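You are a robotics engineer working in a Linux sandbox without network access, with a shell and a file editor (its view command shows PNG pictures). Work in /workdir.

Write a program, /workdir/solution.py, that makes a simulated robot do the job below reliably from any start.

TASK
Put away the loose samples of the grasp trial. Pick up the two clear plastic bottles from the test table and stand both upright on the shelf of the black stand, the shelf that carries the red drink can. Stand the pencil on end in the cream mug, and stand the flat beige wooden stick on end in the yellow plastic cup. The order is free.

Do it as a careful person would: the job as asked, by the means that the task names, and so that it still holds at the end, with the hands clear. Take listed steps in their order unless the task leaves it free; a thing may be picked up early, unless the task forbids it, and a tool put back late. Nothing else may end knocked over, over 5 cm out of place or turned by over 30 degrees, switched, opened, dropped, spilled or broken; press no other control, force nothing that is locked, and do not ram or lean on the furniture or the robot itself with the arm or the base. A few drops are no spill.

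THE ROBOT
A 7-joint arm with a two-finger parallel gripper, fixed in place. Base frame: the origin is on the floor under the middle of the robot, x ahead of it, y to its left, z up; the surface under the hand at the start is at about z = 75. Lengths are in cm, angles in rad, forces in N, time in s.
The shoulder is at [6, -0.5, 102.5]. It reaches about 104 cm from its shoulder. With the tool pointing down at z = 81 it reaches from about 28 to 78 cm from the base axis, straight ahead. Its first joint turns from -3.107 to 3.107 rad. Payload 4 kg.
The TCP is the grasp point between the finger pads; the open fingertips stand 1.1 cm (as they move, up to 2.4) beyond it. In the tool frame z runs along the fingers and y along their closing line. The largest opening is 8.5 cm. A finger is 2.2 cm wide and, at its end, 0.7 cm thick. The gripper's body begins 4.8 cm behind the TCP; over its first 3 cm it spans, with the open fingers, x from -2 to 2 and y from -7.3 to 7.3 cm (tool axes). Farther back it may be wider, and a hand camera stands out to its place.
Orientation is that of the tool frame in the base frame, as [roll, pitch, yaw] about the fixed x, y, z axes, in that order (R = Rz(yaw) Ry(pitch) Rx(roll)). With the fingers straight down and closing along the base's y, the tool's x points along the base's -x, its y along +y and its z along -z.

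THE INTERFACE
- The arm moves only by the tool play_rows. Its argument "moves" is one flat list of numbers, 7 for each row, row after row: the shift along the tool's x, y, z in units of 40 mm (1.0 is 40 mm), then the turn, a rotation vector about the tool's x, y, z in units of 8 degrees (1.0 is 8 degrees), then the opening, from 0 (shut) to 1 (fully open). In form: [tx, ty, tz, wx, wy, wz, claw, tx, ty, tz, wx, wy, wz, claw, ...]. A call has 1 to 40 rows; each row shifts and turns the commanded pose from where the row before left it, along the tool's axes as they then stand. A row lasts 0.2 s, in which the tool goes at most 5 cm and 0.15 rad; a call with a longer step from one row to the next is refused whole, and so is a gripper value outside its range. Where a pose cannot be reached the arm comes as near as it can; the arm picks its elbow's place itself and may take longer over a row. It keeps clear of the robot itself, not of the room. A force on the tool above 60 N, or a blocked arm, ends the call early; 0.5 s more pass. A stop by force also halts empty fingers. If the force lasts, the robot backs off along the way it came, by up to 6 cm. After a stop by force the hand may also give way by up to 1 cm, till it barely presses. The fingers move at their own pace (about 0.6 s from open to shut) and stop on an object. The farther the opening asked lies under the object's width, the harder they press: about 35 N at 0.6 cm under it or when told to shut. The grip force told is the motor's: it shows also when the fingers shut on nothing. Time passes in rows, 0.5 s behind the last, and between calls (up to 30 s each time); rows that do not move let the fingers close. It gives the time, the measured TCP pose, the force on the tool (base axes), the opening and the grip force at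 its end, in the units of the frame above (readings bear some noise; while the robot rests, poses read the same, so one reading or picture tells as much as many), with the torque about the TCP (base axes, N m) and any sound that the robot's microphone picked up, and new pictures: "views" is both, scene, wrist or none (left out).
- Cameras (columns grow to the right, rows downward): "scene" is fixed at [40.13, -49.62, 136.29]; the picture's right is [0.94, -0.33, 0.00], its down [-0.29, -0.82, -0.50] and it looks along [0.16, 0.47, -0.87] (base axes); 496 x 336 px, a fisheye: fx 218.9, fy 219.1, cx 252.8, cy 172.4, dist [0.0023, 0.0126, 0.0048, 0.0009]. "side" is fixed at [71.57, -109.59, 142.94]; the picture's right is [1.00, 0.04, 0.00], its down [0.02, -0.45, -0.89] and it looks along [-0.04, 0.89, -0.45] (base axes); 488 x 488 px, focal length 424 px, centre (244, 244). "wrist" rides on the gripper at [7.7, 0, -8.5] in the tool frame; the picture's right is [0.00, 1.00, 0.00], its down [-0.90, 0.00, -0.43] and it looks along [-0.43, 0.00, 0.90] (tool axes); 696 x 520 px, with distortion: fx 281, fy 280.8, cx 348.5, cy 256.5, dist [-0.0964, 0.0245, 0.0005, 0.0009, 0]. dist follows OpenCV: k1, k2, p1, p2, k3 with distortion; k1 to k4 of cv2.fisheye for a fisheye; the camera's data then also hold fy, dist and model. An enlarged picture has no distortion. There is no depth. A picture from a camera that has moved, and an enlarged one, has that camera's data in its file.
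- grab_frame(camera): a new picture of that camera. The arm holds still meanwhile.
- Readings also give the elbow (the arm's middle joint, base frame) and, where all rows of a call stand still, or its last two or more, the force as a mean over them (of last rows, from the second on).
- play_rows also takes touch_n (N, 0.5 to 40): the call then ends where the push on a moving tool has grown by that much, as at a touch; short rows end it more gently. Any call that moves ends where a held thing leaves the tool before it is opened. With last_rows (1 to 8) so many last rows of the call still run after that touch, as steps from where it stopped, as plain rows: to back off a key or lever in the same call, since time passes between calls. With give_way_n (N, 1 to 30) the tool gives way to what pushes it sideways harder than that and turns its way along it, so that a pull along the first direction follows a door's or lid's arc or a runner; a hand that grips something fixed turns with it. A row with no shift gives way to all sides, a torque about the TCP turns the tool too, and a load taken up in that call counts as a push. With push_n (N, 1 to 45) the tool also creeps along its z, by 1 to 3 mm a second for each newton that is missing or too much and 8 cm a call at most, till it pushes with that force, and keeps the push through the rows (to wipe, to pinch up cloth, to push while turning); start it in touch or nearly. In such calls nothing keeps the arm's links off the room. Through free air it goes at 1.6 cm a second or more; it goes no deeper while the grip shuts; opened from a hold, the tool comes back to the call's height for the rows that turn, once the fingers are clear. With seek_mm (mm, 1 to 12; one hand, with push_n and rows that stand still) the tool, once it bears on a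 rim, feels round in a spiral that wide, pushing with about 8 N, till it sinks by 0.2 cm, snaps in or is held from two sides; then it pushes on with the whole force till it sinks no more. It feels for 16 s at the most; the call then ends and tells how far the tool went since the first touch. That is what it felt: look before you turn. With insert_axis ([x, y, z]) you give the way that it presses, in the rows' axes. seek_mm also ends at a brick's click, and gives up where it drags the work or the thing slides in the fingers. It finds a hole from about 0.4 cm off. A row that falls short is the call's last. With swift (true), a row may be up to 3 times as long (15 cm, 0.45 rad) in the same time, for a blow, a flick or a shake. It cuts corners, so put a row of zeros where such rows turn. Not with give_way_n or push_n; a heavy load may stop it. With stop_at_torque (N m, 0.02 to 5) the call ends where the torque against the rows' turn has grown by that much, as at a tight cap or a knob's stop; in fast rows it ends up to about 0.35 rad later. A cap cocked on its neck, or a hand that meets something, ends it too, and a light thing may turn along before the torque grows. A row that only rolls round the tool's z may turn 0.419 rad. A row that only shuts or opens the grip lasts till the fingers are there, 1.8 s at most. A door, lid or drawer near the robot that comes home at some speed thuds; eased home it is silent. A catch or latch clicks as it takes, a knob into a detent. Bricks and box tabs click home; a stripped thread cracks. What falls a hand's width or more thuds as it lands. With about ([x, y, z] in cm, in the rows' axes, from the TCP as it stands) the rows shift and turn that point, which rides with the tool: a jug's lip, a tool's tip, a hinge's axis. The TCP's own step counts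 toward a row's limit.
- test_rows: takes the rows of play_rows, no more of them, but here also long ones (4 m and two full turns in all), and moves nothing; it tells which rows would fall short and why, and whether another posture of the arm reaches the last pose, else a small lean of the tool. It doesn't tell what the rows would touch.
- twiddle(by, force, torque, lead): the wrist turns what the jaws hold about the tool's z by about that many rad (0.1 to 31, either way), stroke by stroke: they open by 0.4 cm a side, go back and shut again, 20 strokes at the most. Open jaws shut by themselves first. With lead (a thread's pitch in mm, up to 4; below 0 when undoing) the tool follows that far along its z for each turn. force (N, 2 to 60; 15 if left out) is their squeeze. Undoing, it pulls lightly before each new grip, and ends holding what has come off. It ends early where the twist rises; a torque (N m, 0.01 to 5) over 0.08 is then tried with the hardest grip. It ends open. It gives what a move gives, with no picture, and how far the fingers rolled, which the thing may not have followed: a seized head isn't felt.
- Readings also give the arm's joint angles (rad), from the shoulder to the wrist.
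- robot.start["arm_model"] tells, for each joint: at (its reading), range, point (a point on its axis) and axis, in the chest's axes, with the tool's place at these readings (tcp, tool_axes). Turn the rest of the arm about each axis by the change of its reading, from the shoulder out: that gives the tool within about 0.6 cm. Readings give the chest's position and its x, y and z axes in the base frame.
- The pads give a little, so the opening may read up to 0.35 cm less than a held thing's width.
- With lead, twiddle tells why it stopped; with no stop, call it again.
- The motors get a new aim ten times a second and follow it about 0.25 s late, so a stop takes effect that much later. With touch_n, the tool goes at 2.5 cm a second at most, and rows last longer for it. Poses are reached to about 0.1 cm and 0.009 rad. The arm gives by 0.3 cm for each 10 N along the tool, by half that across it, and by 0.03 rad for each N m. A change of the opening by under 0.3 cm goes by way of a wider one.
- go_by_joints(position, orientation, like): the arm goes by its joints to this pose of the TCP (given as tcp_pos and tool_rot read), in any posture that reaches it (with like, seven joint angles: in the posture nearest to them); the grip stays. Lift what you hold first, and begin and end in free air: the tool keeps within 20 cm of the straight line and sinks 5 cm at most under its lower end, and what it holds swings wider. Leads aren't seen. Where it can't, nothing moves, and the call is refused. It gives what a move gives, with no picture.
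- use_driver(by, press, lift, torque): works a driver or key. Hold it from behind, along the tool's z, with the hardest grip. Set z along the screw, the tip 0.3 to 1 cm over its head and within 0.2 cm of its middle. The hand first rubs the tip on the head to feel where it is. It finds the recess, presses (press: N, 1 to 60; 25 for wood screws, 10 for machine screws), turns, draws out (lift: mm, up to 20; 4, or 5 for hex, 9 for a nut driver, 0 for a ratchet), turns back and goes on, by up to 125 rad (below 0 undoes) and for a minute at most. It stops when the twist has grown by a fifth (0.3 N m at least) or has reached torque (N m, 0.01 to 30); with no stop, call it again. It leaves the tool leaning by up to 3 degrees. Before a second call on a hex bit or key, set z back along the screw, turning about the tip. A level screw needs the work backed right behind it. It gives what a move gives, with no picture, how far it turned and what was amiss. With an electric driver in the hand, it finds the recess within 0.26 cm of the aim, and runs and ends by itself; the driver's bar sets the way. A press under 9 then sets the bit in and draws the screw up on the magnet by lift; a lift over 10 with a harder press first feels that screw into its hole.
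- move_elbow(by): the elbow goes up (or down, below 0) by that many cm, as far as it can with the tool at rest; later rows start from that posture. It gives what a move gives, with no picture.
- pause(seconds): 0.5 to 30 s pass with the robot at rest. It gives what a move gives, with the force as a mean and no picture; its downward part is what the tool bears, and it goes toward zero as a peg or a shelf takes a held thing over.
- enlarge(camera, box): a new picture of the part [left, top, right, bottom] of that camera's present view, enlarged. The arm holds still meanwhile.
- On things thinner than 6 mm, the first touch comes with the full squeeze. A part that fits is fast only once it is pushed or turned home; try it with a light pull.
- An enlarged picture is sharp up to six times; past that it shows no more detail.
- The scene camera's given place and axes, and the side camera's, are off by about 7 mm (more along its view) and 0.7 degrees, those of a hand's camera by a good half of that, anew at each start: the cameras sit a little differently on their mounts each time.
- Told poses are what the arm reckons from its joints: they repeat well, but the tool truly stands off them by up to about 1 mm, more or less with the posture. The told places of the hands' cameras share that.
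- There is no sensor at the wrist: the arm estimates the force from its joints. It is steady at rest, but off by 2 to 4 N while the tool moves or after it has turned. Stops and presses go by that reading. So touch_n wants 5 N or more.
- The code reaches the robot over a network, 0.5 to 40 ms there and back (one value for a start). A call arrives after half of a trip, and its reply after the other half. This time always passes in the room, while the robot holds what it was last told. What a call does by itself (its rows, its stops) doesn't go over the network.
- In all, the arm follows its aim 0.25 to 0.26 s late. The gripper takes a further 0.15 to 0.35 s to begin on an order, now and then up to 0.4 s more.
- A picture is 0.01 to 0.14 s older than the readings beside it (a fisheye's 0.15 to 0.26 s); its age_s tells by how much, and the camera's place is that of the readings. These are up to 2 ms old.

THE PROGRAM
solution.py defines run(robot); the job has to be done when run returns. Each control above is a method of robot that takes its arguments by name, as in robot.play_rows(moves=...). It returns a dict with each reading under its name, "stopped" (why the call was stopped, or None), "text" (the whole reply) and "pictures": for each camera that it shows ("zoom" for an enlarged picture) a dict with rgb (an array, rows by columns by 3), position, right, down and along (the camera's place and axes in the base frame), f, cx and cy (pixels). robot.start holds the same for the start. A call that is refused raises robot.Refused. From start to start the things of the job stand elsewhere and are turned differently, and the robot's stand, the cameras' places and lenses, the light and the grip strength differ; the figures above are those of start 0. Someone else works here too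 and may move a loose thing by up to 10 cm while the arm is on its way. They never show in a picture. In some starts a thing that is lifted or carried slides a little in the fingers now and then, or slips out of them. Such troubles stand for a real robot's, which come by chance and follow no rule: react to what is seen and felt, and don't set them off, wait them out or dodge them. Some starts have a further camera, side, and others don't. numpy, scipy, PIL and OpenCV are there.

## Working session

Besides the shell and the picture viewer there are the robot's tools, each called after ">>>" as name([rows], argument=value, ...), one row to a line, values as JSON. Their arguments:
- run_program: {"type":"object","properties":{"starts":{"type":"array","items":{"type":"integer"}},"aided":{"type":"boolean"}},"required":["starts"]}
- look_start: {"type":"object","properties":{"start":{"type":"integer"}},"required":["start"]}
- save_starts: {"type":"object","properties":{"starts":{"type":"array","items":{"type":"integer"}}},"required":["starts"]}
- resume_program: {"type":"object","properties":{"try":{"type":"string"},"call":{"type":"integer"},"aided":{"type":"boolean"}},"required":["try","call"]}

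Start 0 reads:
clock: 0.0
tcp_pos: [31.93, -19.89, 120.53]
tool_rot: [3.141, 0.0, 3.141]
contact_force: [0.0, 0.0, 0.0]
ft_torque: [0.0, 0.0, 0.0]
gripper_width: 8.52
gripper_force: 0.1
joint angles: [-0.045, 0.038, 0.656, 1.318, -0.023, 1.794, -2.447]
elbow: [7.89, -0.8, 144.5]
chest position: [-0.01, 0.01, 102.47]
chest axes: [[1.0, -0.0002, 0.0], [0.0002, 1.0, 0.0], [0.0, 0.0, 1.0]]
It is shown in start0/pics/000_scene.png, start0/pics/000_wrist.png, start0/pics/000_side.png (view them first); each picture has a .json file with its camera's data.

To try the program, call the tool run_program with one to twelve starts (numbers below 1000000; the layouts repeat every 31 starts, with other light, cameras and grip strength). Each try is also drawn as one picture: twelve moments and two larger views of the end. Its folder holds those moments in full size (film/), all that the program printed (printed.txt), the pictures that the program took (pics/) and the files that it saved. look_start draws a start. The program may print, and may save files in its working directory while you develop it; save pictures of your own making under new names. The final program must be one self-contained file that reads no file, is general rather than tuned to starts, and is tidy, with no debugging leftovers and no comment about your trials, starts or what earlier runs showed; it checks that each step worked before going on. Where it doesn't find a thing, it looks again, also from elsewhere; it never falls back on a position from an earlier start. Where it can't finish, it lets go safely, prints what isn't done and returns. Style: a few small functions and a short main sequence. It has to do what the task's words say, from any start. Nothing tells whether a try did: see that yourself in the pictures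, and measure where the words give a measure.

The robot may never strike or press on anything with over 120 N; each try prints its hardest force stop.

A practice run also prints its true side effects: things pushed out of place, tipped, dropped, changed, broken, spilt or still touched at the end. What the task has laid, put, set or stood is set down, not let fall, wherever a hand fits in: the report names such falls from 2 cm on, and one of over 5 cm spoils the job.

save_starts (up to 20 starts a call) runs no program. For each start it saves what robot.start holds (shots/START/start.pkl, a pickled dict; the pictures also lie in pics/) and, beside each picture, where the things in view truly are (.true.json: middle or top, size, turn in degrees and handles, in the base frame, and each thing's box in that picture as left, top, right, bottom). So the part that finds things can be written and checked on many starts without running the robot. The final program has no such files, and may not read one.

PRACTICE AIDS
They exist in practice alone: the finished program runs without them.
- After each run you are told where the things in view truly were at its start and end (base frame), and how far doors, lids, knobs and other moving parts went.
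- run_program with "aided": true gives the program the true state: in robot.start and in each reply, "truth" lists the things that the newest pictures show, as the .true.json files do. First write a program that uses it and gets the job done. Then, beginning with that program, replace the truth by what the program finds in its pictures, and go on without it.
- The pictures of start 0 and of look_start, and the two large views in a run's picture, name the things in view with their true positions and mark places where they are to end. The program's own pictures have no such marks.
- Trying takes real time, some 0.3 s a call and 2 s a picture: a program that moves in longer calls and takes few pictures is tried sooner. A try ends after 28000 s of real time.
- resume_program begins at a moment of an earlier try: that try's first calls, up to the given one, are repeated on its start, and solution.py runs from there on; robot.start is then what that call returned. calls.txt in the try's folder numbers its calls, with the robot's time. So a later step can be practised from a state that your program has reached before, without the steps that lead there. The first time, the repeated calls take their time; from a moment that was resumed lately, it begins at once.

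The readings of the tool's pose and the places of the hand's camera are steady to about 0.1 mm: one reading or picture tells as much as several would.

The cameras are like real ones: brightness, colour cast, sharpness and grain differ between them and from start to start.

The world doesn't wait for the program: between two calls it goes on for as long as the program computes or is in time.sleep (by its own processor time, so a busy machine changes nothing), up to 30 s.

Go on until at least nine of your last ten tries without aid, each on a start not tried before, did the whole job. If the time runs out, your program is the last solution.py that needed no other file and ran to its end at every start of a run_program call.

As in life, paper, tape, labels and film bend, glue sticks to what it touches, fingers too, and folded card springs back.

```bash
cd /workdir; ls -laR . | head -50; cat start0/pics/*.json; nproc; free -g; python3 -c "import cv2, scipy, numpy; print(cv2.__version__, scipy.__version__, numpy.__version__)"; pip list 2>/dev/null
```

```text
.:
total 16
drwxr-xr-x  4 agent agent 4096 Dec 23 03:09 .
drwxr-xr-x 22 root  root  4096 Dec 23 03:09 ..
drwxr-xr-x  2 agent agent 4096 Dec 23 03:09 pics
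drwxr-xr-x  3 agent agent 4096 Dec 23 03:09 start0

./pics:
total 8
drwxr-xr-x 2 agent agent 4096 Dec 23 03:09 .
drwxr-xr-x 4 agent agent 4096 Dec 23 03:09 ..

./start0:
total 12
drwxr-xr-x 3 agent agent 4096 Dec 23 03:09 .
drwxr-xr-x 4 agent agent 4096 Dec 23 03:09 ..
drwxr-xr-x 2 agent agent 4096 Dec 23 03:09 pics

./start0/pics:
total 1160
drwxr-xr-x 2 agent agent   4096 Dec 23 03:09 .
drwxr-xr-x 3 agent agent   4096 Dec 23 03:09 ..
-rw-r--r-- 1 agent agent    270 Jan  1  1970 000_scene.json
-rw-r--r-- 1 agent agent 276070 Jan  1  1970 000_scene.png
-rw-r--r-- 1 agent agent    197 Jan  1  1970 000_side.json
-rw-r--r-- 1 agent agent 315125 Jan  1  1970 000_side.png
-rw-r--r-- 1 agent agent    273 Jan  1  1970 000_wrist.json
-rw-r--r-- 1 agent agent 572753 Jan  1  1970 000_wrist.png
{"position": [40.13, -49.62, 136.29], "right": [0.9433, -0.332, 0.0], "down": [-0.2882, -0.8187, -0.4966], "along": [0.1649, 0.4684, -0.868], "f": 218.9, "cx": 252.8, "cy": 172.4, "fy": 219.1, "dist": [0.0023, 0.0126, 0.0048, 0.0009], "model": "fisheye", "age_s": 0.241}{"position": [71.57, -109.59, 142.94], "right": [0.9991, 0.0426, 0.0], "down": [0.0191, -0.4484, -0.8936], "along": [-0.0381, 0.8928, -0.4488], "f": 423.9, "cx": 244.0, "cy": 244.0, "age_s": 0.064}{"position": [24.33, -19.87, 129.01], "right": [0.0006, 1.0, -0.0007], "down": [0.9027, -0.0002, 0.4303], "along": [0.4303, -0.001, -0.9027], "f": 281.0, "cx": 348.5, "cy": 256.5, "fy": 280.8, "dist": [-0.0964, 0.0245, 0.0005, 0.0009, 0], "model": "radial", "age_s": 0.027}2
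               total        used        free      shared  buff/cache   available
Mem:               3           0           3           0           0           3
Swap:              0           0           0
4.12.0 1.16.1 2.3.5
```

View /workdir/start0/pics/000_scene.png

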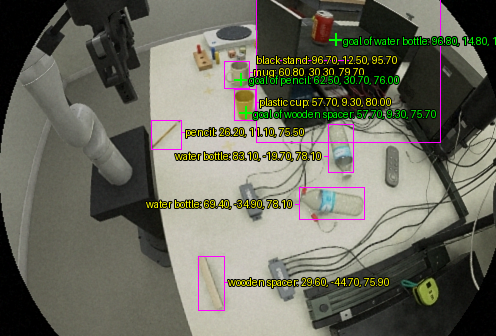

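View /workdir/start0/pics/000_wrist.png

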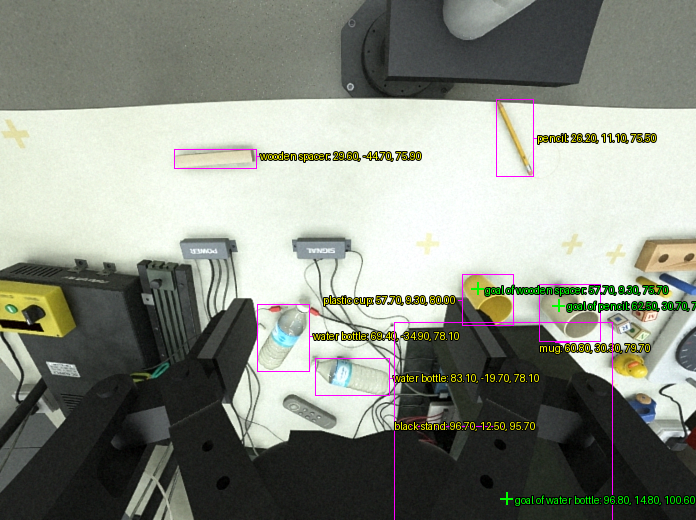

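View /workdir/start0/pics/000_side.png

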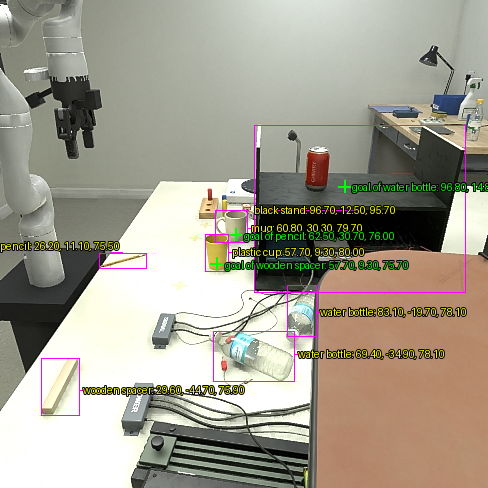

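>>> save_starts(starts=[0,1,2,3,4,5,6,7,8,9,10,11,12,13,14,15,16,17,18,19])

```text
shots/0: start.pkl, pics/000_scene.true.json, pics/000_wrist.true.json, pics/000_side.true.json
shots/1: start.pkl, pics/000_scene.true.json, pics/000_wrist.true.json, pics/000_side.true.json
shots/2: start.pkl, pics/000_scene.true.json, pics/000_wrist.true.json, pics/000_side.true.json
shots/3: start.pkl, pics/000_scene.true.json, pics/000_wrist.true.json, pics/000_side.true.json
shots/4: start.pkl, pics/000_scene.true.json, pics/000_wrist.true.json, pics/000_side.true.json
shots/5: start.pkl, pics/000_scene.true.json, pics/000_wrist.true.json, pics/000_side.true.json
shots/6: start.pkl, pics/000_scene.true.json, pics/000_wrist.true.json, pics/000_side.true.json
shots/7: start.pkl, pics/000_scene.true.json, pics/000_wrist.true.json, pics/000_side.true.json
shots/8: start.pkl, pics/000_scene.true.json, pics/000_wrist.true.json, pics/000_side.true.json
shots/9: start.pkl, pics/000_scene.true.json, pics/000_wrist.true.json, pics/000_side.true.json
shots/10: start.pkl, pics/000_scene.true.json, pics/000_wrist.true.json, pics/000_side.true.json
shots/11: start.pkl, pics/000_scene.true.json, pics/000_wrist.true.json, pics/000_side.true.json
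shots/12: start.pkl, pics/000_scene.true.json, pics/000_wrist.true.json, pics/000_side.true.json
shots/13: start.pkl, pics/000_scene.true.json, pics/000_wrist.true.json, pics/000_side.true.json
shots/14: start.pkl, pics/000_scene.true.json, pics/000_wrist.true.json, pics/000_side.true.json
shots/15: start.pkl, pics/000_scene.true.json, pics/000_wrist.true.json, pics/000_side.true.json
shots/16: start.pkl, pics/000_scene.true.json, pics/000_wrist.true.json, pics/000_side.true.json
shots/17: start.pkl, pics/000_scene.true.json, pics/000_wrist.true.json, pics/000_side.true.json
shots/18: start.pkl, pics/000_scene.true.json, pics/000_wrist.true.json, pics/000_side.true.json
shots/19: start.pkl, pics/000_scene.true.json, pics/000_wrist.true.json, pics/000_side.true.json
```

```bash
cd /workdir; ls -R shots/0; cat shots/0/pics/*.true.json; python3 -c "
import pickle
s=pickle.load(open('shots/0/start.pkl','rb'))
for k,v in s.items():
    if k=='pictures':
        for c,p in v.items(): print(c,{a:(b if a!='rgb' else b.shape) for a,b in p.items()})
    else: print(k,v)
"
```

```text
shots/0:
pics
start.pkl

shots/0/pics:
000_scene.json
000_scene.png
000_scene.true.json
000_side.json
000_side.png
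000_side.true.json
000_wrist.json
000_wrist.png
000_wrist.true.json
{"time_s": 0.0, "things": [{"name": "water bottle", "centre": [69.4, -34.9, 78.1], "size": [6.4, 6.4, 20.3], "yaw": -121.0, "tilt": 90, "foot_top_z": [74.2, 82.0], "box": [299, 187, 364, 219]}, {"name": "black stand shelf", "top": [96.8, 14.8, 100.6], "size": [27.0, 48.0], "yaw": -90.0}, {"name": "water bottle", "centre": [83.1, -19.7, 78.1], "size": [6.4, 6.4, 20.3], "yaw": -21.0, "tilt": 90, "foot_top_z": [73.6, 82.6], "box": [328, 124, 353, 172]}, {"name": "pencil", "centre": [26.2, 11.1, 75.5], "size": [15.7, 0.9, 0.9], "yaw": -144.0, "tilt": 0, "foot_top_z": [75.0, 75.9], "box": [151, 120, 181, 149]}, {"name": "mug", "centre": [60.8, 30.3, 79.7], "size": [11.6, 7.8, 9.5], "yaw": -168.0, "tilt": 0, "foot_top_z": [75.0, 84.5], "handles": [[55.5, 29.1, 80.5]], "box": [224, 61, 249, 88]}, {"name": "black stand", "centre": [96.7, 12.5, 95.7], "size": [35.0, 53.5, 41.3], "yaw": -90.0, "tilt": 0, "foot_top_z": [75.0, 116.3], "box": [256, -18, 440, 142]}, {"name": "wooden spacer", "centre": [29.6, -44.7, 75.9], "size": [14.6, 2.2, 1.8], "yaw": -88.0, "tilt": 0, "foot_top_z": [75.0, 76.8], "box": [198, 256, 224, 310]}, {"name": "plastic cup", "centre": [57.7, 9.3, 80.0], "size": [7.4, 7.2, 10.0], "yaw": 91.0, "tilt": 0, "foot_top_z": [75.0, 85.0], "box": [234, 89, 255, 120]}]}{"time_s": 0.0, "things": [{"name": "water bottle", "centre": [69.4, -34.9, 78.1], "size": [6.4, 6.4, 20.3], "yaw": -121.0, "tilt": 90, "foot_top_z": [74.2, 82.0], "box": [213, 331, 294, 381]}, {"name": "black stand shelf", "top": [96.8, 14.8, 100.6], "size": [27.0, 48.0], "yaw": -90.0}, {"name": "water bottle", "centre": [83.1, -19.7, 78.1], "size": [6.4, 6.4, 20.3], "yaw": -21.0, "tilt": 90, "foot_top_z": [73.6, 82.6], "box": [287, 285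, 316, 336]}, {"name": "pencil", "centre": [26.2, 11.1, 75.5], "size": [15.7, 0.9, 0.9], "yaw": -144.0, "tilt": 0, "foot_top_z": [75.0, 75.9], "box": [99, 253, 146, 268]}, {"name": "mug", "centre": [60.8, 30.3, 79.7], "size": [11.6, 7.8, 9.5], "yaw": -168.0, "tilt": 0, "foot_top_z": [75.0, 84.5], "handles": [[55.5, 29.1, 80.5]], "box": [215, 210, 247, 242]}, {"name": "black stand", "centre": [96.7, 12.5, 95.7], "size": [35.0, 53.5, 41.3], "yaw": -90.0, "tilt": 0, "foot_top_z": [75.0, 116.3], "box": [254, 125, 465, 292]}, {"name": "wooden spacer", "centre": [29.6, -44.7, 75.9], "size": [14.6, 2.2, 1.8], "yaw": -88.0, "tilt": 0, "foot_top_z": [75.0, 76.8], "box": [41, 358, 79, 415]}, {"name": "plastic cup", "centre": [57.7, 9.3, 80.0], "size": [7.4, 7.2, 10.0], "yaw": 91.0, "tilt": 0, "foot_top_z": [75.0, 85.0], "box": [205, 234, 228, 271]}]}{"time_s": 0.0, "things": [{"name": "water bottle", "centre": [69.4, -34.9, 78.1], "size": [6.4, 6.4, 20.3], "yaw": -121.0, "tilt": 90, "foot_top_z": [74.2, 82.0], "box": [257, 304, 309, 371]}, {"name": "black stand shelf", "top": [96.8, 14.8, 100.6], "size": [27.0, 48.0], "yaw": -90.0}, {"name": "water bottle", "centre": [83.1, -19.7, 78.1], "size": [6.4, 6.4, 20.3], "yaw": -21.0, "tilt": 90, "foot_top_z": [73.6, 82.6], "box": [315, 358, 389, 395]}, {"name": "pencil", "centre": [26.2, 11.1, 75.5], "size": [15.7, 0.9, 0.9], "yaw": -144.0, "tilt": 0, "foot_top_z": [75.0, 75.9], "box": [496, 99, 533, 176]}, {"name": "mug", "centre": [60.8, 30.3, 79.7], "size": [11.6, 7.8, 9.5], "yaw": -168.0, "tilt": 0, "foot_top_z": [75.0, 84.5], "handles": [[55.5, 29.1, 80.5]], "box": [539, 284, 600, 341]}, {"name": "black stand", "centre": [96.7, 12.5, 95.7], "size": [35.0, 53.5, 41.3], "yaw": -90.0, "tilt": 0, "foot_top_z": [75.0, 116.3], "box": [394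, 322, 612, 526]}, {"name": "wooden spacer", "centre": [29.6, -44.7, 75.9], "size": [14.6, 2.2, 1.8], "yaw": -88.0, "tilt": 0, "foot_top_z": [75.0, 76.8], "box": [174, 149, 256, 168]}, {"name": "plastic cup", "centre": [57.7, 9.3, 80.0], "size": [7.4, 7.2, 10.0], "yaw": 91.0, "tilt": 0, "foot_top_z": [75.0, 85.0], "box": [462, 274, 513, 325]}]}stopped None
text clock: 0.0
tcp_pos: [31.93, -19.89, 120.53]
tool_rot: [3.141, 0.0, 3.141]
contact_force: [0.0, 0.0, 0.0]
ft_torque: [0.0, 0.0, 0.0]
gripper_width: 8.52
gripper_force: 0.1
joint angles: [-0.045, 0.038, 0.656, 1.318, -0.023, 1.794, -2.447]
elbow: [7.89, -0.8, 144.5]
chest position: [-0.01, 0.01, 102.47]
chest axes: [[1.0, -0.0002, 0.0], [0.0002, 1.0, 0.0], [0.0, 0.0, 1.0]]
clock 0.0
tcp_pos [31.93, -19.89, 120.53]
tool_rot [3.141, 0.0, 3.141]
contact_force [0.0, 0.0, 0.0]
ft_torque [0.0, 0.0, 0.0]
gripper_width 8.52
gripper_force 0.1
joint angles [-0.045, 0.038, 0.656, 1.318, -0.023, 1.794, -2.447]
elbow [7.89, -0.8, 144.5]
chest position [-0.01, 0.01, 102.47]
chest axes [[1.0, -0.0002, 0.0], [0.0002, 1.0, 0.0], [0.0, 0.0, 1.0]]
scene {'position': array([ 40.13, -49.62, 136.29]), 'right': array([ 0.9433, -0.332 ,  0.    ]), 'down': array([-0.2882, -0.8187, -0.4966]), 'along': array([ 0.1649,  0.4684, -0.868 ]), 'f': 218.9, 'cx': 252.8, 'cy': 172.4, 'fy': 219.1, 'dist': array([0.0023, 0.0126, 0.0048, 0.0009]), 'model': 'fisheye', 'age_s': 0.241, 'rgb': (336, 496, 3)}
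wrist {'position': array([ 24.33, -19.87, 129.01]), 'right': array([ 6.e-04,  1.e+00, -7.e-04]), 'down': array([ 9.027e-01, -2.000e-04,  4.303e-01]), 'along': array([ 0.4303, -0.001 , -0.9027]), 'f': 281.0, 'cx': 348.5, 'cy': 256.5, 'fy': 280.8, 'dist': array([-0.0964,  0.0245,  0.0005,  0.0009,  0.    ]), 'model': 'radial', 'age_s': 0.027, 'rgb': (520, 696, 3)}
side {'position': array([  71.57, -109.59,  142.94]), 'right': array([0.9991, 0.0426, 0.    ]), 'down': array([ 0.0191, -0.4484, -0.8936]), 'along': array([-0.0381,  0.8928, -0.4488]), 'f': 423.9, 'cx': 244.0, 'cy': 244.0, 'age_s': 0.064, 'rgb': (488, 488, 3)}
arm_model {'at': [-0.04468, 0.0377, 0.65555, 1.3172, -0.02304, 1.79385, -2.44678], 'range': [[-3.05433, 3.05433], [-2.19911, 2.19911], [-3.05433, 3.05433], [0.03491, 2.53073], [-3.05433, 3.05433], [-2.04204, 2.04204], [-3.05433, 3.05433]], 'point': [[6.0, 0.0, -12.84], [5.98, -0.54, 0.0], [6.74, -1.21, 21.02], [7.94, -0.76, 42.03], [23.97, -13.28, 46.64], [31.91, -19.88, 48.99], [31.93, -19.88, 32.24]], 'axis': [[0.0, 0.0, 1.0], [0.0447, 0.999, 0.0], [-0.0377, 0.0017, -0.9993], [0.644, 0.7647, -0.023], [-0.7491, 0.6242, -0.2218], [0.6402, 0.7682, -0.0005], [-0.0002, 0.0008, 1.0]], 'slides': [False, False, False, False, False, False, False], 'tcp': [31.93, -19.89, 18.04], 'tool_axes': [[-1.0, 0.0, -0.0002], [0.0, 1.0, -0.0008], [0.0002, -0.0008, -1.0]]}
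```

>>> save_starts(starts=[20,21,22,23,24,25,26,27,28,29,30,31,32,33,34,35,36,37,38,39])

```text
shots/20: start.pkl, pics/000_scene.true.json, pics/000_wrist.true.json, pics/000_side.true.json
shots/21: start.pkl, pics/000_scene.true.json, pics/000_wrist.true.json, pics/000_side.true.json
shots/22: start.pkl, pics/000_scene.true.json, pics/000_wrist.true.json, pics/000_side.true.json
shots/23: start.pkl, pics/000_scene.true.json, pics/000_wrist.true.json, pics/000_side.true.json
shots/24: start.pkl, pics/000_scene.true.json, pics/000_wrist.true.json, pics/000_side.true.json
shots/25: start.pkl, pics/000_scene.true.json, pics/000_wrist.true.json, pics/000_side.true.json
shots/26: start.pkl, pics/000_scene.true.json, pics/000_wrist.true.json, pics/000_side.true.json
shots/27: start.pkl, pics/000_scene.true.json, pics/000_wrist.true.json, pics/000_side.true.json
shots/28: start.pkl, pics/000_scene.true.json, pics/000_wrist.true.json, pics/000_side.true.json
shots/29: start.pkl, pics/000_scene.true.json, pics/000_wrist.true.json, pics/000_side.true.json
shots/30: start.pkl, pics/000_scene.true.json, pics/000_wrist.true.json, pics/000_side.true.json
shots/31: start.pkl, pics/000_scene.true.json, pics/000_wrist.true.json, pics/000_side.true.json
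shots/32: start.pkl, pics/000_scene.true.json, pics/000_wrist.true.json, pics/000_side.true.json
shots/33: start.pkl, pics/000_scene.true.json, pics/000_wrist.true.json, pics/000_side.true.json
shots/34: start.pkl, pics/000_scene.true.json, pics/000_wrist.true.json, pics/000_side.true.json
shots/35: start.pkl, pics/000_scene.true.json, pics/000_wrist.true.json, pics/000_side.true.json
shots/36: start.pkl, pics/000_scene.true.json, pics/000_wrist.true.json, pics/000_side.true.json
shots/37: start.pkl, pics/000_scene.true.json, pics/000_wrist.true.json, pics/000_side.true.json
shots/38: start.pkl, pics/000_scene.true.json, pics/000_wrist.true.json, pics/000_side.true.json
shots/39: start.pkl, pics/000_scene.true.json, pics/000_wrist.true.json, pics/000_side.true.json
```

```bash
cd /workdir; cat > summ.py <<'E'
import json,glob,pickle,sys,os
for s in range(40):
    if not os.path.exists(f'shots/{s}'): continue
    T={}
    for f in glob.glob(f'shots/{s}/pics/*.true.json'):
        for t in json.load(open(f))['things']:
            T[(t['name'],tuple(t.get('centre',t.get('top'))))]=t
    st=pickle.load(open(f'shots/{s}/start.pkl','rb'))
    print('==',s,st['tcp_pos'],st['tool_rot'],st['chest position'],list(st['pictures']),st['pictures']['scene']['position'],st['pictures']['wrist']['f'],st['pictures']['wrist']['rgb'].shape)
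    for k in sorted(T):
        t=T[k]; print('   ',k[0][:14].ljust(14),k[1],t['size'],t['yaw'],t.get('tilt'))
E
python3 summ.py | head -190
```

```text
== 0 [31.93, -19.89, 120.53] [3.141, 0.0, 3.141] [-0.01, 0.01, 102.47] ['scene', 'wrist', 'side'] [ 40.13 -49.62 136.29] 281.0 (520, 696, 3)
    black stand    (96.7, 12.5, 95.7) [35.0, 53.5, 41.3] -90.0 0
    black stand sh (96.8, 14.8, 100.6) [27.0, 48.0] -90.0 None
    mug            (60.8, 30.3, 79.7) [11.6, 7.8, 9.5] -168.0 0
    pencil         (26.2, 11.1, 75.5) [15.7, 0.9, 0.9] -144.0 0
    plastic cup    (57.7, 9.3, 80.0) [7.4, 7.2, 10.0] 91.0 0
    water bottle   (69.4, -34.9, 78.1) [6.4, 6.4, 20.3] -121.0 90
    water bottle   (83.1, -19.7, 78.1) [6.4, 6.4, 20.3] -21.0 90
    wooden spacer  (29.6, -44.7, 75.9) [14.6, 2.2, 1.8] -88.0 0
== 1 [36.82, 7.58, 118.11] [-3.141, -0.002, -3.141] [0.01, 0.0, 102.51] ['scene', 'wrist', 'side'] [ 40.57  49.66 136.52] 281.0 (520, 696, 3)
    black stand    (96.7, 12.5, 95.7) [35.0, 53.5, 41.3] -90.0 0
    black stand sh (96.8, 14.8, 100.6) [27.0, 48.0] -90.0 None
    mug            (32.0, 27.9, 79.7) [11.6, 7.8, 9.5] 179.0 0
    pencil         (39.6, -10.8, 75.5) [15.7, 0.9, 0.9] 85.0 0
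    plastic cup    (55.6, 8.8, 80.0) [7.4, 7.2, 10.0] -6.0 0
    water bottle   (69.4, -34.9, 78.1) [6.4, 6.4, 20.3] -121.0 90
    water bottle   (83.1, -19.7, 78.1) [6.4, 6.4, 20.3] -21.0 90
    wooden spacer  (27.3, -31.4, 75.9) [14.6, 2.2, 1.8] 78.0 0
== 2 [35.32, -12.64, 118.09] [3.141, 0.0, -3.14] [-0.01, -0.0, 102.45] ['scene', 'wrist', 'side'] [  5.64 -64.55 152.75] 281.0 (520, 696, 3)
    black stand    (96.7, -7.5, 95.7) [35.0, 53.5, 41.3] -90.0 0
    black stand sh (96.7, -5.2, 100.6) [27.0, 48.0] -90.0 None
    mug            (40.1, -3.9, 79.7) [11.6, 7.8, 9.5] -4.0 0
    pencil         (32.7, -15.0, 75.5) [15.7, 0.9, 0.9] -175.0 0
    plastic cup    (66.3, -12.3, 80.0) [7.4, 7.2, 10.0] -7.0 0
    water bottle   (69.4, -54.9, 78.1) [6.4, 6.4, 20.3] -121.0 90
    water bottle   (83.1, -39.7, 78.1) [6.4, 6.4, 20.3] -21.0 90
    wooden spacer  (39.4, -55.8, 75.9) [14.6, 2.2, 1.8] -125.0 0
== 3 [35.42, -12.66, 118.12] [3.141, 0.0, 3.141] [0.0, -0.0, 102.48] ['scene', 'wrist', 'side'] [ 22.2  -49.37 136.51] 281.0 (520, 696, 3)
    black stand    (96.7, 12.5, 95.7) [35.0, 53.5, 41.3] -90.0 0
    black stand sh (96.7, 14.8, 100.6) [27.0, 48.0] -90.0 None
    mug            (44.5, 39.0, 79.7) [11.6, 7.8, 9.5] 52.0 0
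    pencil         (34.9, -5.1, 75.5) [15.7, 0.9, 0.9] 151.0 0
    plastic cup    (51.0, 9.2, 80.0) [7.4, 7.2, 10.0] 119.0 0
    water bottle   (69.4, -34.9, 78.1) [6.4, 6.4, 20.3] -121.0 90
    water bottle   (83.1, -19.7, 78.1) [6.4, 6.4, 20.3] -21.0 90
    wooden spacer  (30.1, -45.0, 75.9) [14.6, 2.2, 1.8] -51.0 0
== 4 [36.42, 9.27, 118.12] [3.14, 0.001, 3.14] [-0.0, -0.0, 102.48] ['scene', 'wrist', 'side'] [  5.56  64.97 152.4 ] 281.0 (520, 696, 3)
    black stand    (96.7, 12.5, 95.7) [35.0, 53.5, 41.3] -90.0 0
    black stand sh (96.8, 14.8, 100.6) [27.0, 48.0] -90.0 None
    mug            (56.2, 23.6, 79.7) [11.6, 7.8, 9.5] -122.0 0
    pencil         (37.2, -7.3, 75.5) [15.7, 0.9, 0.9] -61.0 0
    plastic cup    (62.3, 9.7, 80.0) [7.4, 7.2, 10.0] -85.0 0
    water bottle   (69.4, -34.9, 78.1) [6.4, 6.4, 20.3] -121.0 90
    water bottle   (83.1, -19.7, 78.1) [6.4, 6.4, 20.3] -21.0 90
    wooden spacer  (39.7, -39.2, 75.9) [14.6, 2.2, 1.8] -93.0 0
== 5 [38.14, 25.36, 118.12] [3.141, 0.0, 3.142] [0.0, -0.01, 102.49] ['scene', 'wrist', 'side'] [ 22.3  -64.24 136.99] 281.0 (520, 696, 3)
    black stand    (96.7, 7.5, 95.7) [35.0, 53.5, 41.3] -90.0 0
    black stand sh (96.8, 9.8, 100.6) [27.0, 48.0] -90.0 None
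    mug            (32.4, 30.0, 79.7) [11.6, 7.8, 9.5] -113.0 0
    pencil         (40.6, 8.9, 75.5) [15.7, 0.9, 0.9] 126.0 0
    plastic cup    (59.5, 4.3, 80.0) [7.4, 7.2, 10.0] -92.0 0
    water bottle   (69.4, -39.9, 78.1) [6.4, 6.4, 20.3] -121.0 90
    water bottle   (83.1, -24.7, 78.1) [6.4, 6.4, 20.3] -21.0 90
    wooden spacer  (28.3, -15.5, 75.9) [14.6, 2.2, 1.8] -98.0 0
== 6 [37.1, -6.23, 118.17] [-3.142, 0.002, 3.142] [-0.01, -0.0, 102.48] ['scene', 'wrist', 'side'] [  5.02  64.19 136.96] 281.0 (520, 696, 3)
    black stand    (96.7, 12.5, 95.7) [35.0, 53.5, 41.3] -90.0 0
    black stand sh (96.7, 14.8, 100.6) [27.0, 48.0] -90.0 None
    mug            (38.1, 10.2, 79.7) [11.6, 7.8, 9.5] -91.0 0
    pencil         (29.4, 0.7, 75.5) [15.7, 0.9, 0.9] 7.0 0
    plastic cup    (59.2, 10.2, 80.0) [7.4, 7.2, 10.0] 43.0 0
    water bottle   (69.4, -34.9, 78.1) [6.4, 6.4, 20.3] -121.0 90
    water bottle   (83.1, -19.7, 78.1) [6.4, 6.4, 20.3] -21.0 90
    wooden spacer  (31.8, -10.5, 75.9) [14.6, 2.2, 1.8] -150.0 0
== 7 [36.12, 10.58, 121.16] [3.14, 0.0, -3.142] [-0.01, -0.0, 102.48] ['scene', 'wrist', 'side'] [  5.65 -64.92 152.5 ] 281.0 (520, 696, 3)
    black stand    (96.7, 7.5, 95.7) [35.0, 53.5, 41.3] -90.0 0
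    black stand sh (96.8, 9.8, 100.6) [27.0, 48.0] -90.0 None
    mug            (53.1, 24.8, 79.7) [11.6, 7.8, 9.5] -81.0 0
    pencil         (38.9, -1.1, 75.5) [15.7, 0.9, 0.9] 149.0 0
    plastic cup    (56.6, 4.4, 80.0) [7.4, 7.2, 10.0] -87.0 0
    water bottle   (69.4, -39.9, 78.1) [6.4, 6.4, 20.3] -121.0 90
    water bottle   (83.1, -24.7, 78.1) [6.4, 6.4, 20.3] -21.0 90
    wooden spacer  (27.1, -14.1, 75.9) [14.6, 2.2, 1.8] 53.0 0
== 8 [39.96, 22.77, 118.11] [3.14, 0.0, -3.141] [0.01, -0.02, 102.49] ['scene', 'wrist', 'side'] [  5.51 -49.37 136.9 ] 281.0 (520, 696, 3)
    black stand    (96.7, 7.5, 95.7) [35.0, 53.5, 41.3] -90.0 0
    black stand sh (96.8, 9.8, 100.6) [27.0, 48.0] -90.0 None
    mug            (59.6, 22.0, 79.7) [11.6, 7.8, 9.5] 125.0 0
    pencil         (45.2, 17.5, 75.5) [15.7, 0.9, 0.9] -41.0 0
    plastic cup    (64.0, 3.9, 80.0) [7.4, 7.2, 10.0] 132.0 0
    water bottle   (69.4, -39.9, 78.1) [6.4, 6.4, 20.3] -121.0 90
    water bottle   (83.1, -24.7, 78.1) [6.4, 6.4, 20.3] -21.0 90
    wooden spacer  (39.6, -48.9, 75.9) [14.6, 2.2, 1.8] -92.0 0
== 9 [33.63, 16.83, 118.1] [-3.141, 0.0, 3.142] [-0.01, 0.01, 102.46] ['scene', 'wrist', 'side'] [  5.64 -49.87 152.51] 281.0 (520, 696, 3)
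    black stand    (96.7, 7.5, 95.7) [35.0, 53.5, 41.3] -90.0 0
    black stand sh (96.8, 9.8, 100.6) [27.0, 48.0] -90.0 None
    mug            (57.5, 27.1, 79.7) [11.6, 7.8, 9.5] -47.0 0
    pencil         (42.7, -15.0, 75.5) [15.7, 0.9, 0.9] 111.0 0
    plastic cup    (51.1, 4.9, 80.0) [7.4, 7.2, 10.0] 37.0 0
    water bottle   (69.4, -39.9, 78.1) [6.4, 6.4, 20.3] -121.0 90
    water bottle   (83.1, -24.7, 78.1) [6.4, 6.4, 20.3] -21.0 90
    wooden spacer  (40.0, -33.6, 75.9) [14.6, 2.2, 1.8] -65.0 0
== 10 [29.66, 23.25, 124.53] [3.142, 0.004, -3.138] [-0.0, 0.01, 102.5] ['scene', 'wrist', 'side'] [ 22.31 -49.62 152.35] 281.0 (520, 696, 3)
    black stand    (101.7, 7.5, 95.7) [35.0, 53.5, 41.3] -90.0 0
    black stand sh (101.7, 9.8, 100.6) [27.0, 48.0] -90.0 None
    mug            (64.4, 18.9, 79.7) [11.6, 7.8, 9.5] -99.0 0
    pencil         (27.8, 7.8, 75.5) [15.7, 0.9, 0.9] 106.0 0
    plastic cup    (61.5, 3.3, 80.0) [7.4, 7.2, 10.0] 115.0 0
    water bottle   (74.4, -39.9, 78.1) [6.4, 6.4, 20.3] -121.0 90
    water bottle   (88.1, -24.7, 78.1) [6.4, 6.4, 20.3] -21.0 90
    wooden spacer  (46.8, -12.8, 75.9) [14.6, 2.2, 1.8] -104.0 0
== 11 [28.81, -24.23, 118.09] [-3.141, 0.0, 3.14] [0.0, 0.0, 102.48] ['scene', 'wrist', 'side'] [ 22.33  49.26 136.95] 281.0 (520, 696, 3)
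    black stand    (96.7, 12.5, 95.7) [35.0, 53.5, 41.3] -90.0 0
    black stand sh (96.8, 14.8, 100.6) [27.0, 48.0] -90.0 None
    mug            (33.0, 20.0, 79.7) [11.6, 7.8, 9.5] 141.0 0
    pencil         (31.1, -2.9, 75.5) [15.7, 0.9, 0.9] 173.0 0
    plastic cup    (64.1, 8.4, 80.0) [7.4, 7.2, 10.0] 72.0 0
    water bottle   (69.4, -34.9, 78.1) [6.4, 6.4, 20.3] -121.0 90
    water bottle   (83.1, -19.7, 78.1) [6.4, 6.4, 20.3] -21.0 90
    wooden spacer  (26.1, -12.2, 75.9) [14.6, 2.2, 1.8] 165.0 0
== 12 [35.9, -23.51, 118.1] [-3.142, -0.002, 3.142] [0.0, -0.0, 102.47] ['scene', 'wrist', 'side'] [ 21.7   49.56 152.39] 281.0 (520, 696, 3)
    black stand    (96.7, 7.5, 95.7) [35.0, 53.5, 41.3] -90.0 0
    black stand sh (96.7, 9.8, 100.6) [27.0, 48.0] -90.0 None
    mug            (41.2, 25.2, 79.7) [11.6, 7.8, 9.5] -119.0 0
    pencil         (30.4, -7.4, 75.5) [15.7, 0.9, 0.9] 104.0 0
    plastic cup    (62.6, 5.5, 80.0) [7.4, 7.2, 10.0] -159.0 0
    water bottle   (69.4, -39.9, 78.1) [6.4, 6.4, 20.3] -121.0 90
    water bottle   (83.1, -24.7, 78.1) [6.4, 6.4, 20.3] -21.0 90
    wooden spacer  (40.8, -29.6, 75.9) [14.6, 2.2, 1.8] -128.0 0
== 13 [33.99, 16.15, 126.45] [3.142, 0.002, -3.141] [-0.01, -0.01, 102.49] ['scene', 'wrist', 'side'] [ 22.37 -50.04 152.27] 281.0 (520, 696, 3)
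    black stand    (96.7, -7.5, 95.7) [35.0, 53.5, 41.3] -90.0 0
    black stand sh (96.7, -5.2, 100.6) [27.0, 48.0] -90.0 None
    mug            (46.8, 4.9, 79.7) [11.6, 7.8, 9.5] -30.0 0
    pencil         (40.9, -26.5, 75.5) [15.7, 0.9, 0.9] 150.0 0
    plastic cup    (56.2, -11.6, 80.0) [7.4, 7.2, 10.0] -13.0 0
    water bottle   (69.4, -54.9, 78.1) [6.4, 6.4, 20.3] -121.0 90
    water bottle   (83.1, -39.7, 78.1) [6.4, 6.4, 20.3] -21.0 90
    wooden spacer  (27.3, -48.1, 75.9) [14.6, 2.2, 1.8] -36.0 0
== 14 [37.6, 1.84, 121.55] [-3.141, 0.0, 3.14] [-0.02, 0.01, 102.48] ['scene', 'wrist', 'side'] [ 22.35  49.97 152.27] 281.0 (520, 696, 3)
    black stand    (96.7, 12.5, 95.7) [35.0, 53.5, 41.3] -90.0 0
    black stand sh (96.7, 14.8, 100.6) [27.0, 48.0] -90.0 None
    mug            (31.0, 13.3, 79.7) [11.6, 7.8, 9.5] 6.0 0
    pencil         (48.7, 15.2, 75.5) [15.7, 0.9, 0.9] 53.0 0
    plastic cup    (62.3, 10.3, 80.0) [7.4, 7.2, 10.0] 12.0 0
    water bottle   (69.4, -34.9, 78.1) [6.4, 6.4, 20.3] -121.0 90
    water bottle   (83.1, -19.7, 78.1) [6.4, 6.4, 20.3] -21.0 90
    wooden spacer  (29.6, -31.6, 75.9) [14.6, 2.2, 1.8] 156.0 0
== 15 [24.15, -28.81, 122.32] [-3.141, -0.003, -3.14] [0.0, -0.0, 102.49] ['scene', 'wrist', 'side'] [ 22.25  49.22 137.  ] 281.0 (520, 696, 3)
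    black stand    (96.7, 12.5, 95.7) [35.0, 53.5, 41.3] -90.0 0
    black stand sh (96.8, 14.8, 100.6) [27.0, 48.0] -90.0 None
    mug            (29.0, 19.4, 79.7) [11.6, 7.8, 9.5] -51.0 0
    pencil         (27.8, -11.1, 75.5) [15.7, 0.9, 0.9] 41.0 0
    plastic cup    (55.6, 10.0, 80.0) [7.4, 7.2, 10.0] -30.0 0
    water bottle   (69.4, -34.9, 78.1) [6.4, 6.4, 20.3] -121.0 90
    water bottle   (83.1, -19.7, 78.1) [6.4, 6.4, 20.3] -21.0 90
    wooden spacer  (37.9, -34.8, 75.9) [14.6, 2.2, 1.8] -91.0 0
== 16 [36.84, 7.66, 121.25] [3.142, 0.0, 3.14] [-0.0, -0.01, 102.47] ['scene', 'wrist', 'side'] [ 22.61  49.62 152.61] 281.0 (520, 696, 3)
    black stand    (96.7, 12.5, 95.7) [35.0, 53.5, 41.3] -90.0 0
    black stand sh (96.8, 14.8, 100.6) [27.0, 48.0] -90.0 None
    mug            (39.3, 29.2, 79.7) [11.6, 7.8, 9.5] 51.0 0
    pencil         (25.0, -17.7, 75.4) [15.7, 0.9, 0.9] 147.0 9
    plastic cup    (51.1, 8.1, 80.0) [7.4, 7.2, 10.0] -178.0 0
    water bottle   (69.4, -34.9, 78.1) [6.4, 6.4, 20.3] -121.0 90
    water bottle   (83.1, -19.7, 78.1) [6.4, 6.4, 20.3] -21.0 90
    wooden spacer  (42.6, -44.0, 75.9) [14.6, 2.2, 1.8] -97.0 0
== 17 [37.63, 0.92, 118.07] [3.141, -0.002, -3.141] [-0.01, 0.0, 102.49] ['scene', 'wrist', 'side'] [ 22.29 -64.49 136.43] 281.0 (520, 696, 3)
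    black stand    (96.7, 2.5, 95.7) [35.0, 53.5, 41.3] -90.0 0
    black stand sh (96.8, 4.8, 100.6) [27.0, 48.0] -90.0 None
    mug            (34.0, 25.1, 79.7) [11.6, 7.8, 9.5] -131.0 0
    pencil         (31.9, -11.7, 75.5) [15.7, 0.9, 0.9] 105.0 0
    plastic cup    (49.4, -1.6, 80.0) [7.4, 7.2, 10.0] -170.0 0
    water bottle   (69.4, -44.9, 78.1) [6.4, 6.4, 20.3] -121.0 90
    water bottle   (83.1, -29.7, 78.1) [6.4, 6.4, 20.3] -21.0 90
    wooden spacer  (22.7, -18.3, 75.9) [14.6, 2.2, 1.8] -95.0 0
== 18 [39.39, 23.77, 118.12] [-3.141, 0.0, -3.141] [0.01, 0.0, 102.49] ['scene', 'wrist', 'side'] [ 40.57  49.79 136.46] 281.0 (520, 696, 3)
    black stand    (96.7, 12.5, 95.7) [35.0, 53.5, 41.3] -90.0 0
    black stand sh (96.8, 14.8, 100.6) [27.0, 48.0] -90.0 None
    mug            (57.9, 30.5, 79.7) [11.6, 7.8, 9.5] 175.0 0
    pencil         (43.8, 17.7, 75.5) [15.7, 0.9, 0.9] 25.0 0
    plastic cup    (56.5, 8.6, 80.0) [7.4, 7.2, 10.0] -88.0 0
    water bottle   (69.4, -34.9, 78.1) [6.4, 6.4, 20.3] -121.0 90
    water bottle   (83.1, -19.7, 78.1) [6.4, 6.4, 20.3] -21.0 90
    wooden spacer  (31.5, -20.7, 75.9) [14.6, 2.2, 1.8] -50.0 0
== 19 [35.25, -13.09, 118.1] [-3.141, 0.0, -3.142] [0.01, 0.01, 102.48] ['scene', 'wrist', 'side'] [ 39.74  49.34 136.6 ] 281.0 (520, 696, 3)
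    black stand    (101.7, 7.5, 95.7) [35.0, 53.5, 41.3] -90.0 0
    black stand sh (101.7, 9.8, 100.6) [27.0, 48.0] -90.0 None
    mug            (32.5, 33.8, 79.7) [11.6, 7.8, 9.5] 168.0 0
    pencil         (31.1, 9.7, 75.5) [15.7, 0.9, 0.9] 114.0 0
    plastic cup    (56.6, 5.5, 80.0) [7.4, 7.2, 10.0] -135.0 0
    water bottle   (74.4, -39.9, 78.1) [6.4, 6.4, 20.3] -121.0 90
    water bottle   (88.1, -24.7, 78.1) [6.4, 6.4, 20.3] -21.0 90
    wooden spacer  (39.6, -19.8, 75.9) [14.6, 2.2, 1.8] 80.0 0
== 20 [37.43, 3.65, 118.13] [3.141, 0.0, -3.142] [-0.01, -0.02, 102.5] ['scene', 'wrist', 'side'] [ 40.06 -64.19 136.91] 281.0 (520, 696, 3)
    black stand    (96.7, 12.5, 95.7) [35.0, 53.5, 41.3] -90.0 0
    black stand sh (96.7, 14.8, 100.6) [27.0, 48.0] -90.0 None
    mug            (43.6, 42.2, 79.7) [11.6, 7.8, 9.5] -178.0 0
    pencil         (30.7, 1.3, 75.5) [15.7, 0.9, 0.9] -168.0 0
    plastic cup    (62.6, 9.0, 80.0) [7.4, 7.2, 10.0] -179.0 0
    water bottle   (69.4, -34.9, 78.1) [6.4, 6.4, 20.3] -121.0 90
    water bottle   (83.1, -19.7, 78.1) [6.4, 6.4, 20.3] -21.0 90
    wooden spacer  (40.2, -19.0, 75.9) [14.6, 2.2, 1.8] 123.0 0
== 21 [36.78, -7.85, 121.12] [-3.141, 0.0, 3.141] [-0.01, 0.01, 102.48] ['scene', 'wrist', 'side'] [  4.88 -63.99 136.41] 281.0 (520, 696, 3)Traceback (most recent call last):
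  File "/workdir/summ.py", line 11, in <module>
    t=T[k]; print('   ',k[0][:14].ljust(14),k[1],t['size'],t['yaw'],t.get('tilt'))
            ~~~~~^^^^^^^^^^^^^^^^^^^^^^^^^^^^^^^^^^^^^^^^^^^^^^^^^^^^^^^^^^^^^^^^^
BrokenPipeError: [Errno 32] Broken pipe
```

```bash
cd /workdir; python3 summ.py | tail -n +190 | grep -v "black stand  " | awk '/==/{printf "\n%s %s %s %s %s | ",$2,$3,$4,$5,$12$13$14} !/==/{gsub(/\[.*\]/,"");gsub(/ +/," ");printf "%s",$0}' | sed 's/water bottle/B/g;s/black stand sh/S/;s/wooden spacer/W/;s/plastic //'; python3 - <<'E'
from PIL import Image
import os
def sheet(cam,ids,cols,out,scale=1):
    ims=[Image.open(f'shots/{s}/pics/000_{cam}.png') for s in ids]
    w,h=ims[0].size; w=int(w*scale);h=int(h*scale)
    S=Image.new('RGB',(w*cols,h*((len(ims)+cols-1)//cols)))
    for i,m in enumerate(ims): S.paste(m.resize((w,h)),(i%cols*w,i//cols*h))
    S.save(out)
sheet('wrist',range(1,7),3,'pics/w1.png',0.95)
sheet('scene',range(1,13),4,'pics/s1.png')
E
```

```text
21 [36.78, -7.85, 121.12] ['scene','wrist','side'] |  S (96.8, 14.8, 100.6) -90.0 None mug (42.9, 18.2, 79.7) -102.0 0 pencil (28.1, 15.2, 75.5) -76.0 0 cup (55.0, 7.9, 80.0) -26.0 0 B (69.4, -34.9, 78.1) -121.0 90 B (83.1, -19.7, 78.1) -21.0 90 W (31.0, -13.4, 75.9) -87.0 0
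22 [34.99, 28.34, 118.14] ['scene','wrist','side'] |  S (96.7, 14.8, 100.6) -90.0 None mug (39.2, 17.7, 79.7) 172.0 0 pencil (31.0, -16.5, 75.5) 161.0 0 cup (58.6, 9.8, 80.0) -101.0 0 B (69.4, -34.9, 78.1) -121.0 90 B (83.1, -19.7, 78.1) -21.0 90 W (39.5, -8.6, 75.9) -6.0 0
23 [32.63, -18.83, 121.24] ['scene','wrist','side'] |  S (96.7, -5.2, 100.6) -90.0 None mug (50.3, 18.2, 79.7) 42.0 0 pencil (21.5, -16.0, 75.5) -100.0 0 cup (61.0, -12.5, 80.0) -87.0 0 B (69.4, -54.9, 78.1) -121.0 90 B (83.1, -39.7, 78.1) -21.0 90 W (32.2, -26.8, 75.9) 16.0 0
24 [36.8, -27.53, 118.12] ['scene','wrist','side'] |  S (96.7, 14.8, 100.6) -90.0 None mug (41.6, 36.2, 79.7) 89.0 0 pencil (32.8, 9.2, 75.5) 10.0 0 cup (50.0, 10.6, 80.0) 163.0 0 B (69.4, -34.9, 78.1) -121.0 90 B (83.1, -19.7, 78.1) -21.0 90 W (30.0, -18.3, 75.9) 130.0 0
25 [24.45, -28.6, 118.08] ['scene','wrist','side'] |  S (96.7, -5.2, 100.6) -90.0 None mug (47.7, -0.6, 79.7) -80.0 0 pencil (28.0, -25.8, 75.5) 116.0 0 cup (59.7, -11.5, 80.0) -78.0 0 B (69.4, -54.9, 78.1) -121.0 90 B (83.1, -39.7, 78.1) -21.0 90 W (30.5, -61.9, 75.9) -114.0 0
26 [26.89, -26.29, 118.11] ['scene','wrist','side'] |  S (96.8, 9.8, 100.6) -90.0 None mug (37.8, 20.4, 79.7) 144.0 0 pencil (45.5, 2.4, 75.5) 168.0 0 cup (61.4, 2.5, 80.0) 90.0 0 B (69.4, -39.9, 78.1) -121.0 90 B (83.1, -24.7, 78.1) -21.0 90 W (27.9, -34.1, 75.9) 53.0 0
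27 [31.37, 20.73, 118.09] ['scene','wrist','side'] |  S (96.8, 9.8, 100.6) -90.0 None mug (48.4, 21.2, 79.7) 43.0 0 pencil (37.0, 1.0, 75.5) 123.0 0 cup (50.6, 5.6, 80.0) -178.0 0 B (69.4, -39.9, 78.1) -121.0 90 B (83.1, -24.7, 78.1) -21.0 90 W (22.9, -23.0, 75.9) 78.0 0
28 [35.64, -12.01, 118.1] ['scene','wrist','side'] |  S (96.8, 14.8, 100.6) -90.0 None mug (41.6, 27.3, 79.7) -159.0 0 pencil (33.7, -7.9, 75.5) 64.0 0 cup (63.1, 7.8, 80.0) -173.0 0 B (69.4, -34.9, 78.1) -121.0 90 B (83.1, -19.7, 78.1) -21.0 90 W (43.8, -24.2, 75.9) -98.0 0
29 [36.64, -8.56, 123.09] ['scene','wrist','side'] |  S (96.7, -5.2, 100.6) -90.0 None mug (45.9, 9.3, 79.7) -116.0 0 pencil (28.2, 2.4, 75.5) 132.0 0 cup (51.8, -11.2, 80.0) 131.0 0 B (69.4, -54.9, 78.1) -121.0 90 B (83.1, -39.7, 78.1) -21.0 90 W (33.1, -48.2, 75.9) -57.0 0
30 [17.64, -33.22, 118.09] ['scene','wrist','side'] |  S (96.7, -5.2, 100.6) -90.0 None mug (60.5, 8.5, 79.7) 65.0 0 pencil (28.4, -20.4, 75.5) -77.0 0 cup (54.6, -10.3, 80.0) 48.0 0 B (69.4, -54.9, 78.1) -121.0 90 B (83.1, -39.7, 78.1) -21.0 90 W (34.3, -32.1, 75.9) 6.0 0
31 [35.35, 12.81, 124.99] ['scene','wrist','side'] |  S (96.8, 14.8, 100.6) -90.0 None mug (60.8, 30.3, 79.7) -168.0 0 pencil (26.2, 11.1, 75.5) -144.0 0 cup (57.7, 9.3, 80.0) 91.0 0 B (69.4, -34.9, 78.1) -121.0 90 B (83.1, -19.7, 78.1) -21.0 90 W (29.6, -44.7, 75.9) -88.0 0
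32 [36.52, -9.05, 118.13] ['scene','wrist','side'] |  S (96.8, 14.8, 100.6) -90.0 None mug (32.0, 27.9, 79.7) 179.0 0 pencil (39.6, -10.8, 75.5) 85.0 0 cup (55.6, 8.8, 80.0) -6.0 0 B (69.4, -34.9, 78.1) -121.0 90 B (83.1, -19.7, 78.1) -21.0 90 W (27.3, -31.4, 75.9) 78.0 0
33 [27.39, -25.8, 118.13] ['scene','wrist','side'] |  S (96.7, -5.2, 100.6) -90.0 None mug (40.1, -3.9, 79.7) -4.0 0 pencil (32.7, -15.0, 75.5) -175.0 0 cup (66.3, -12.3, 80.0) -7.0 0 B (69.4, -54.9, 78.1) -121.0 90 B (83.1, -39.7, 78.1) -21.0 90 W (39.4, -55.8, 75.9) -125.0 0
34 [32.57, -18.85, 121.86] ['scene','wrist','side'] |  S (96.8, 14.8, 100.6) -90.0 None mug (44.5, 39.0, 79.7) 52.0 0 pencil (34.9, -5.1, 75.5) 151.0 0 cup (51.0, 9.2, 80.0) 119.0 0 B (69.4, -34.9, 78.1) -121.0 90 B (83.1, -19.7, 78.1) -21.0 90 W (30.1, -45.0, 75.9) -52.0 0
35 [37.62, -0.5, 118.09] ['scene','wrist','side'] |  S (96.8, 14.8, 100.6) -90.0 None mug (56.2, 23.6, 79.7) -122.0 0 pencil (37.2, -7.3, 75.5) -61.0 0 cup (62.3, 9.7, 80.0) -85.0 0 B (69.4, -34.9, 78.1) -121.0 90 B (83.1, -19.7, 78.1) -21.0 90 W (39.7, -39.2, 75.9) -93.0 0
36 [29.95, -22.74, 123.03] ['scene','wrist','side'] |  S (96.8, 9.8, 100.6) -90.0 None mug (32.4, 30.0, 79.7) -113.0 0 pencil (40.6, 8.9, 75.5) 126.0 0 cup (59.5, 4.3, 80.0) -92.0 0 B (69.4, -39.9, 78.1) -121.0 90 B (83.1, -24.7, 78.1) -21.0 90 W (28.3, -15.5, 75.9) -98.0 0
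37 [41.52, 17.82, 122.21] ['scene','wrist','side'] |  S (96.8, 14.8, 100.6) -90.0 None mug (38.1, 10.2, 79.7) -91.0 0 pencil (29.4, 0.7, 75.5) 7.0 0 cup (59.2, 10.2, 80.0) 43.0 0 B (69.4, -34.9, 78.1) -121.0 90 B (83.1, -19.7, 78.1) -21.0 90 W (31.8, -10.5, 75.9) -150.0 0
38 [33.55, -16.97, 121.38] ['scene','wrist','side'] |  S (96.8, 9.8, 100.6) -90.0 None mug (53.1, 24.8, 79.7) -81.0 0 pencil (38.9, -1.1, 75.5) 149.0 0 cup (56.6, 4.4, 80.0) -87.0 0 B (69.4, -39.9, 78.1) -121.0 90 B (83.1, -24.7, 78.1) -21.0 90 W (27.1, -14.1, 75.9) 53.0 0
39 [34.31, -15.45, 118.11] ['scene','wrist','side'] |  S (96.8, 9.8, 100.6) -90.0 None mug (59.6, 22.0, 79.7) 125.0 0 pencil (45.2, 17.5, 75.5) -41.0 0 cup (64.0, 3.9, 80.0) 132.0 0 B (69.4, -39.9, 78.1) -121.0 90 B (83.1, -24.7, 78.1) -21.0 90 W (39.6, -48.9, 75.9) -92.0 0
```

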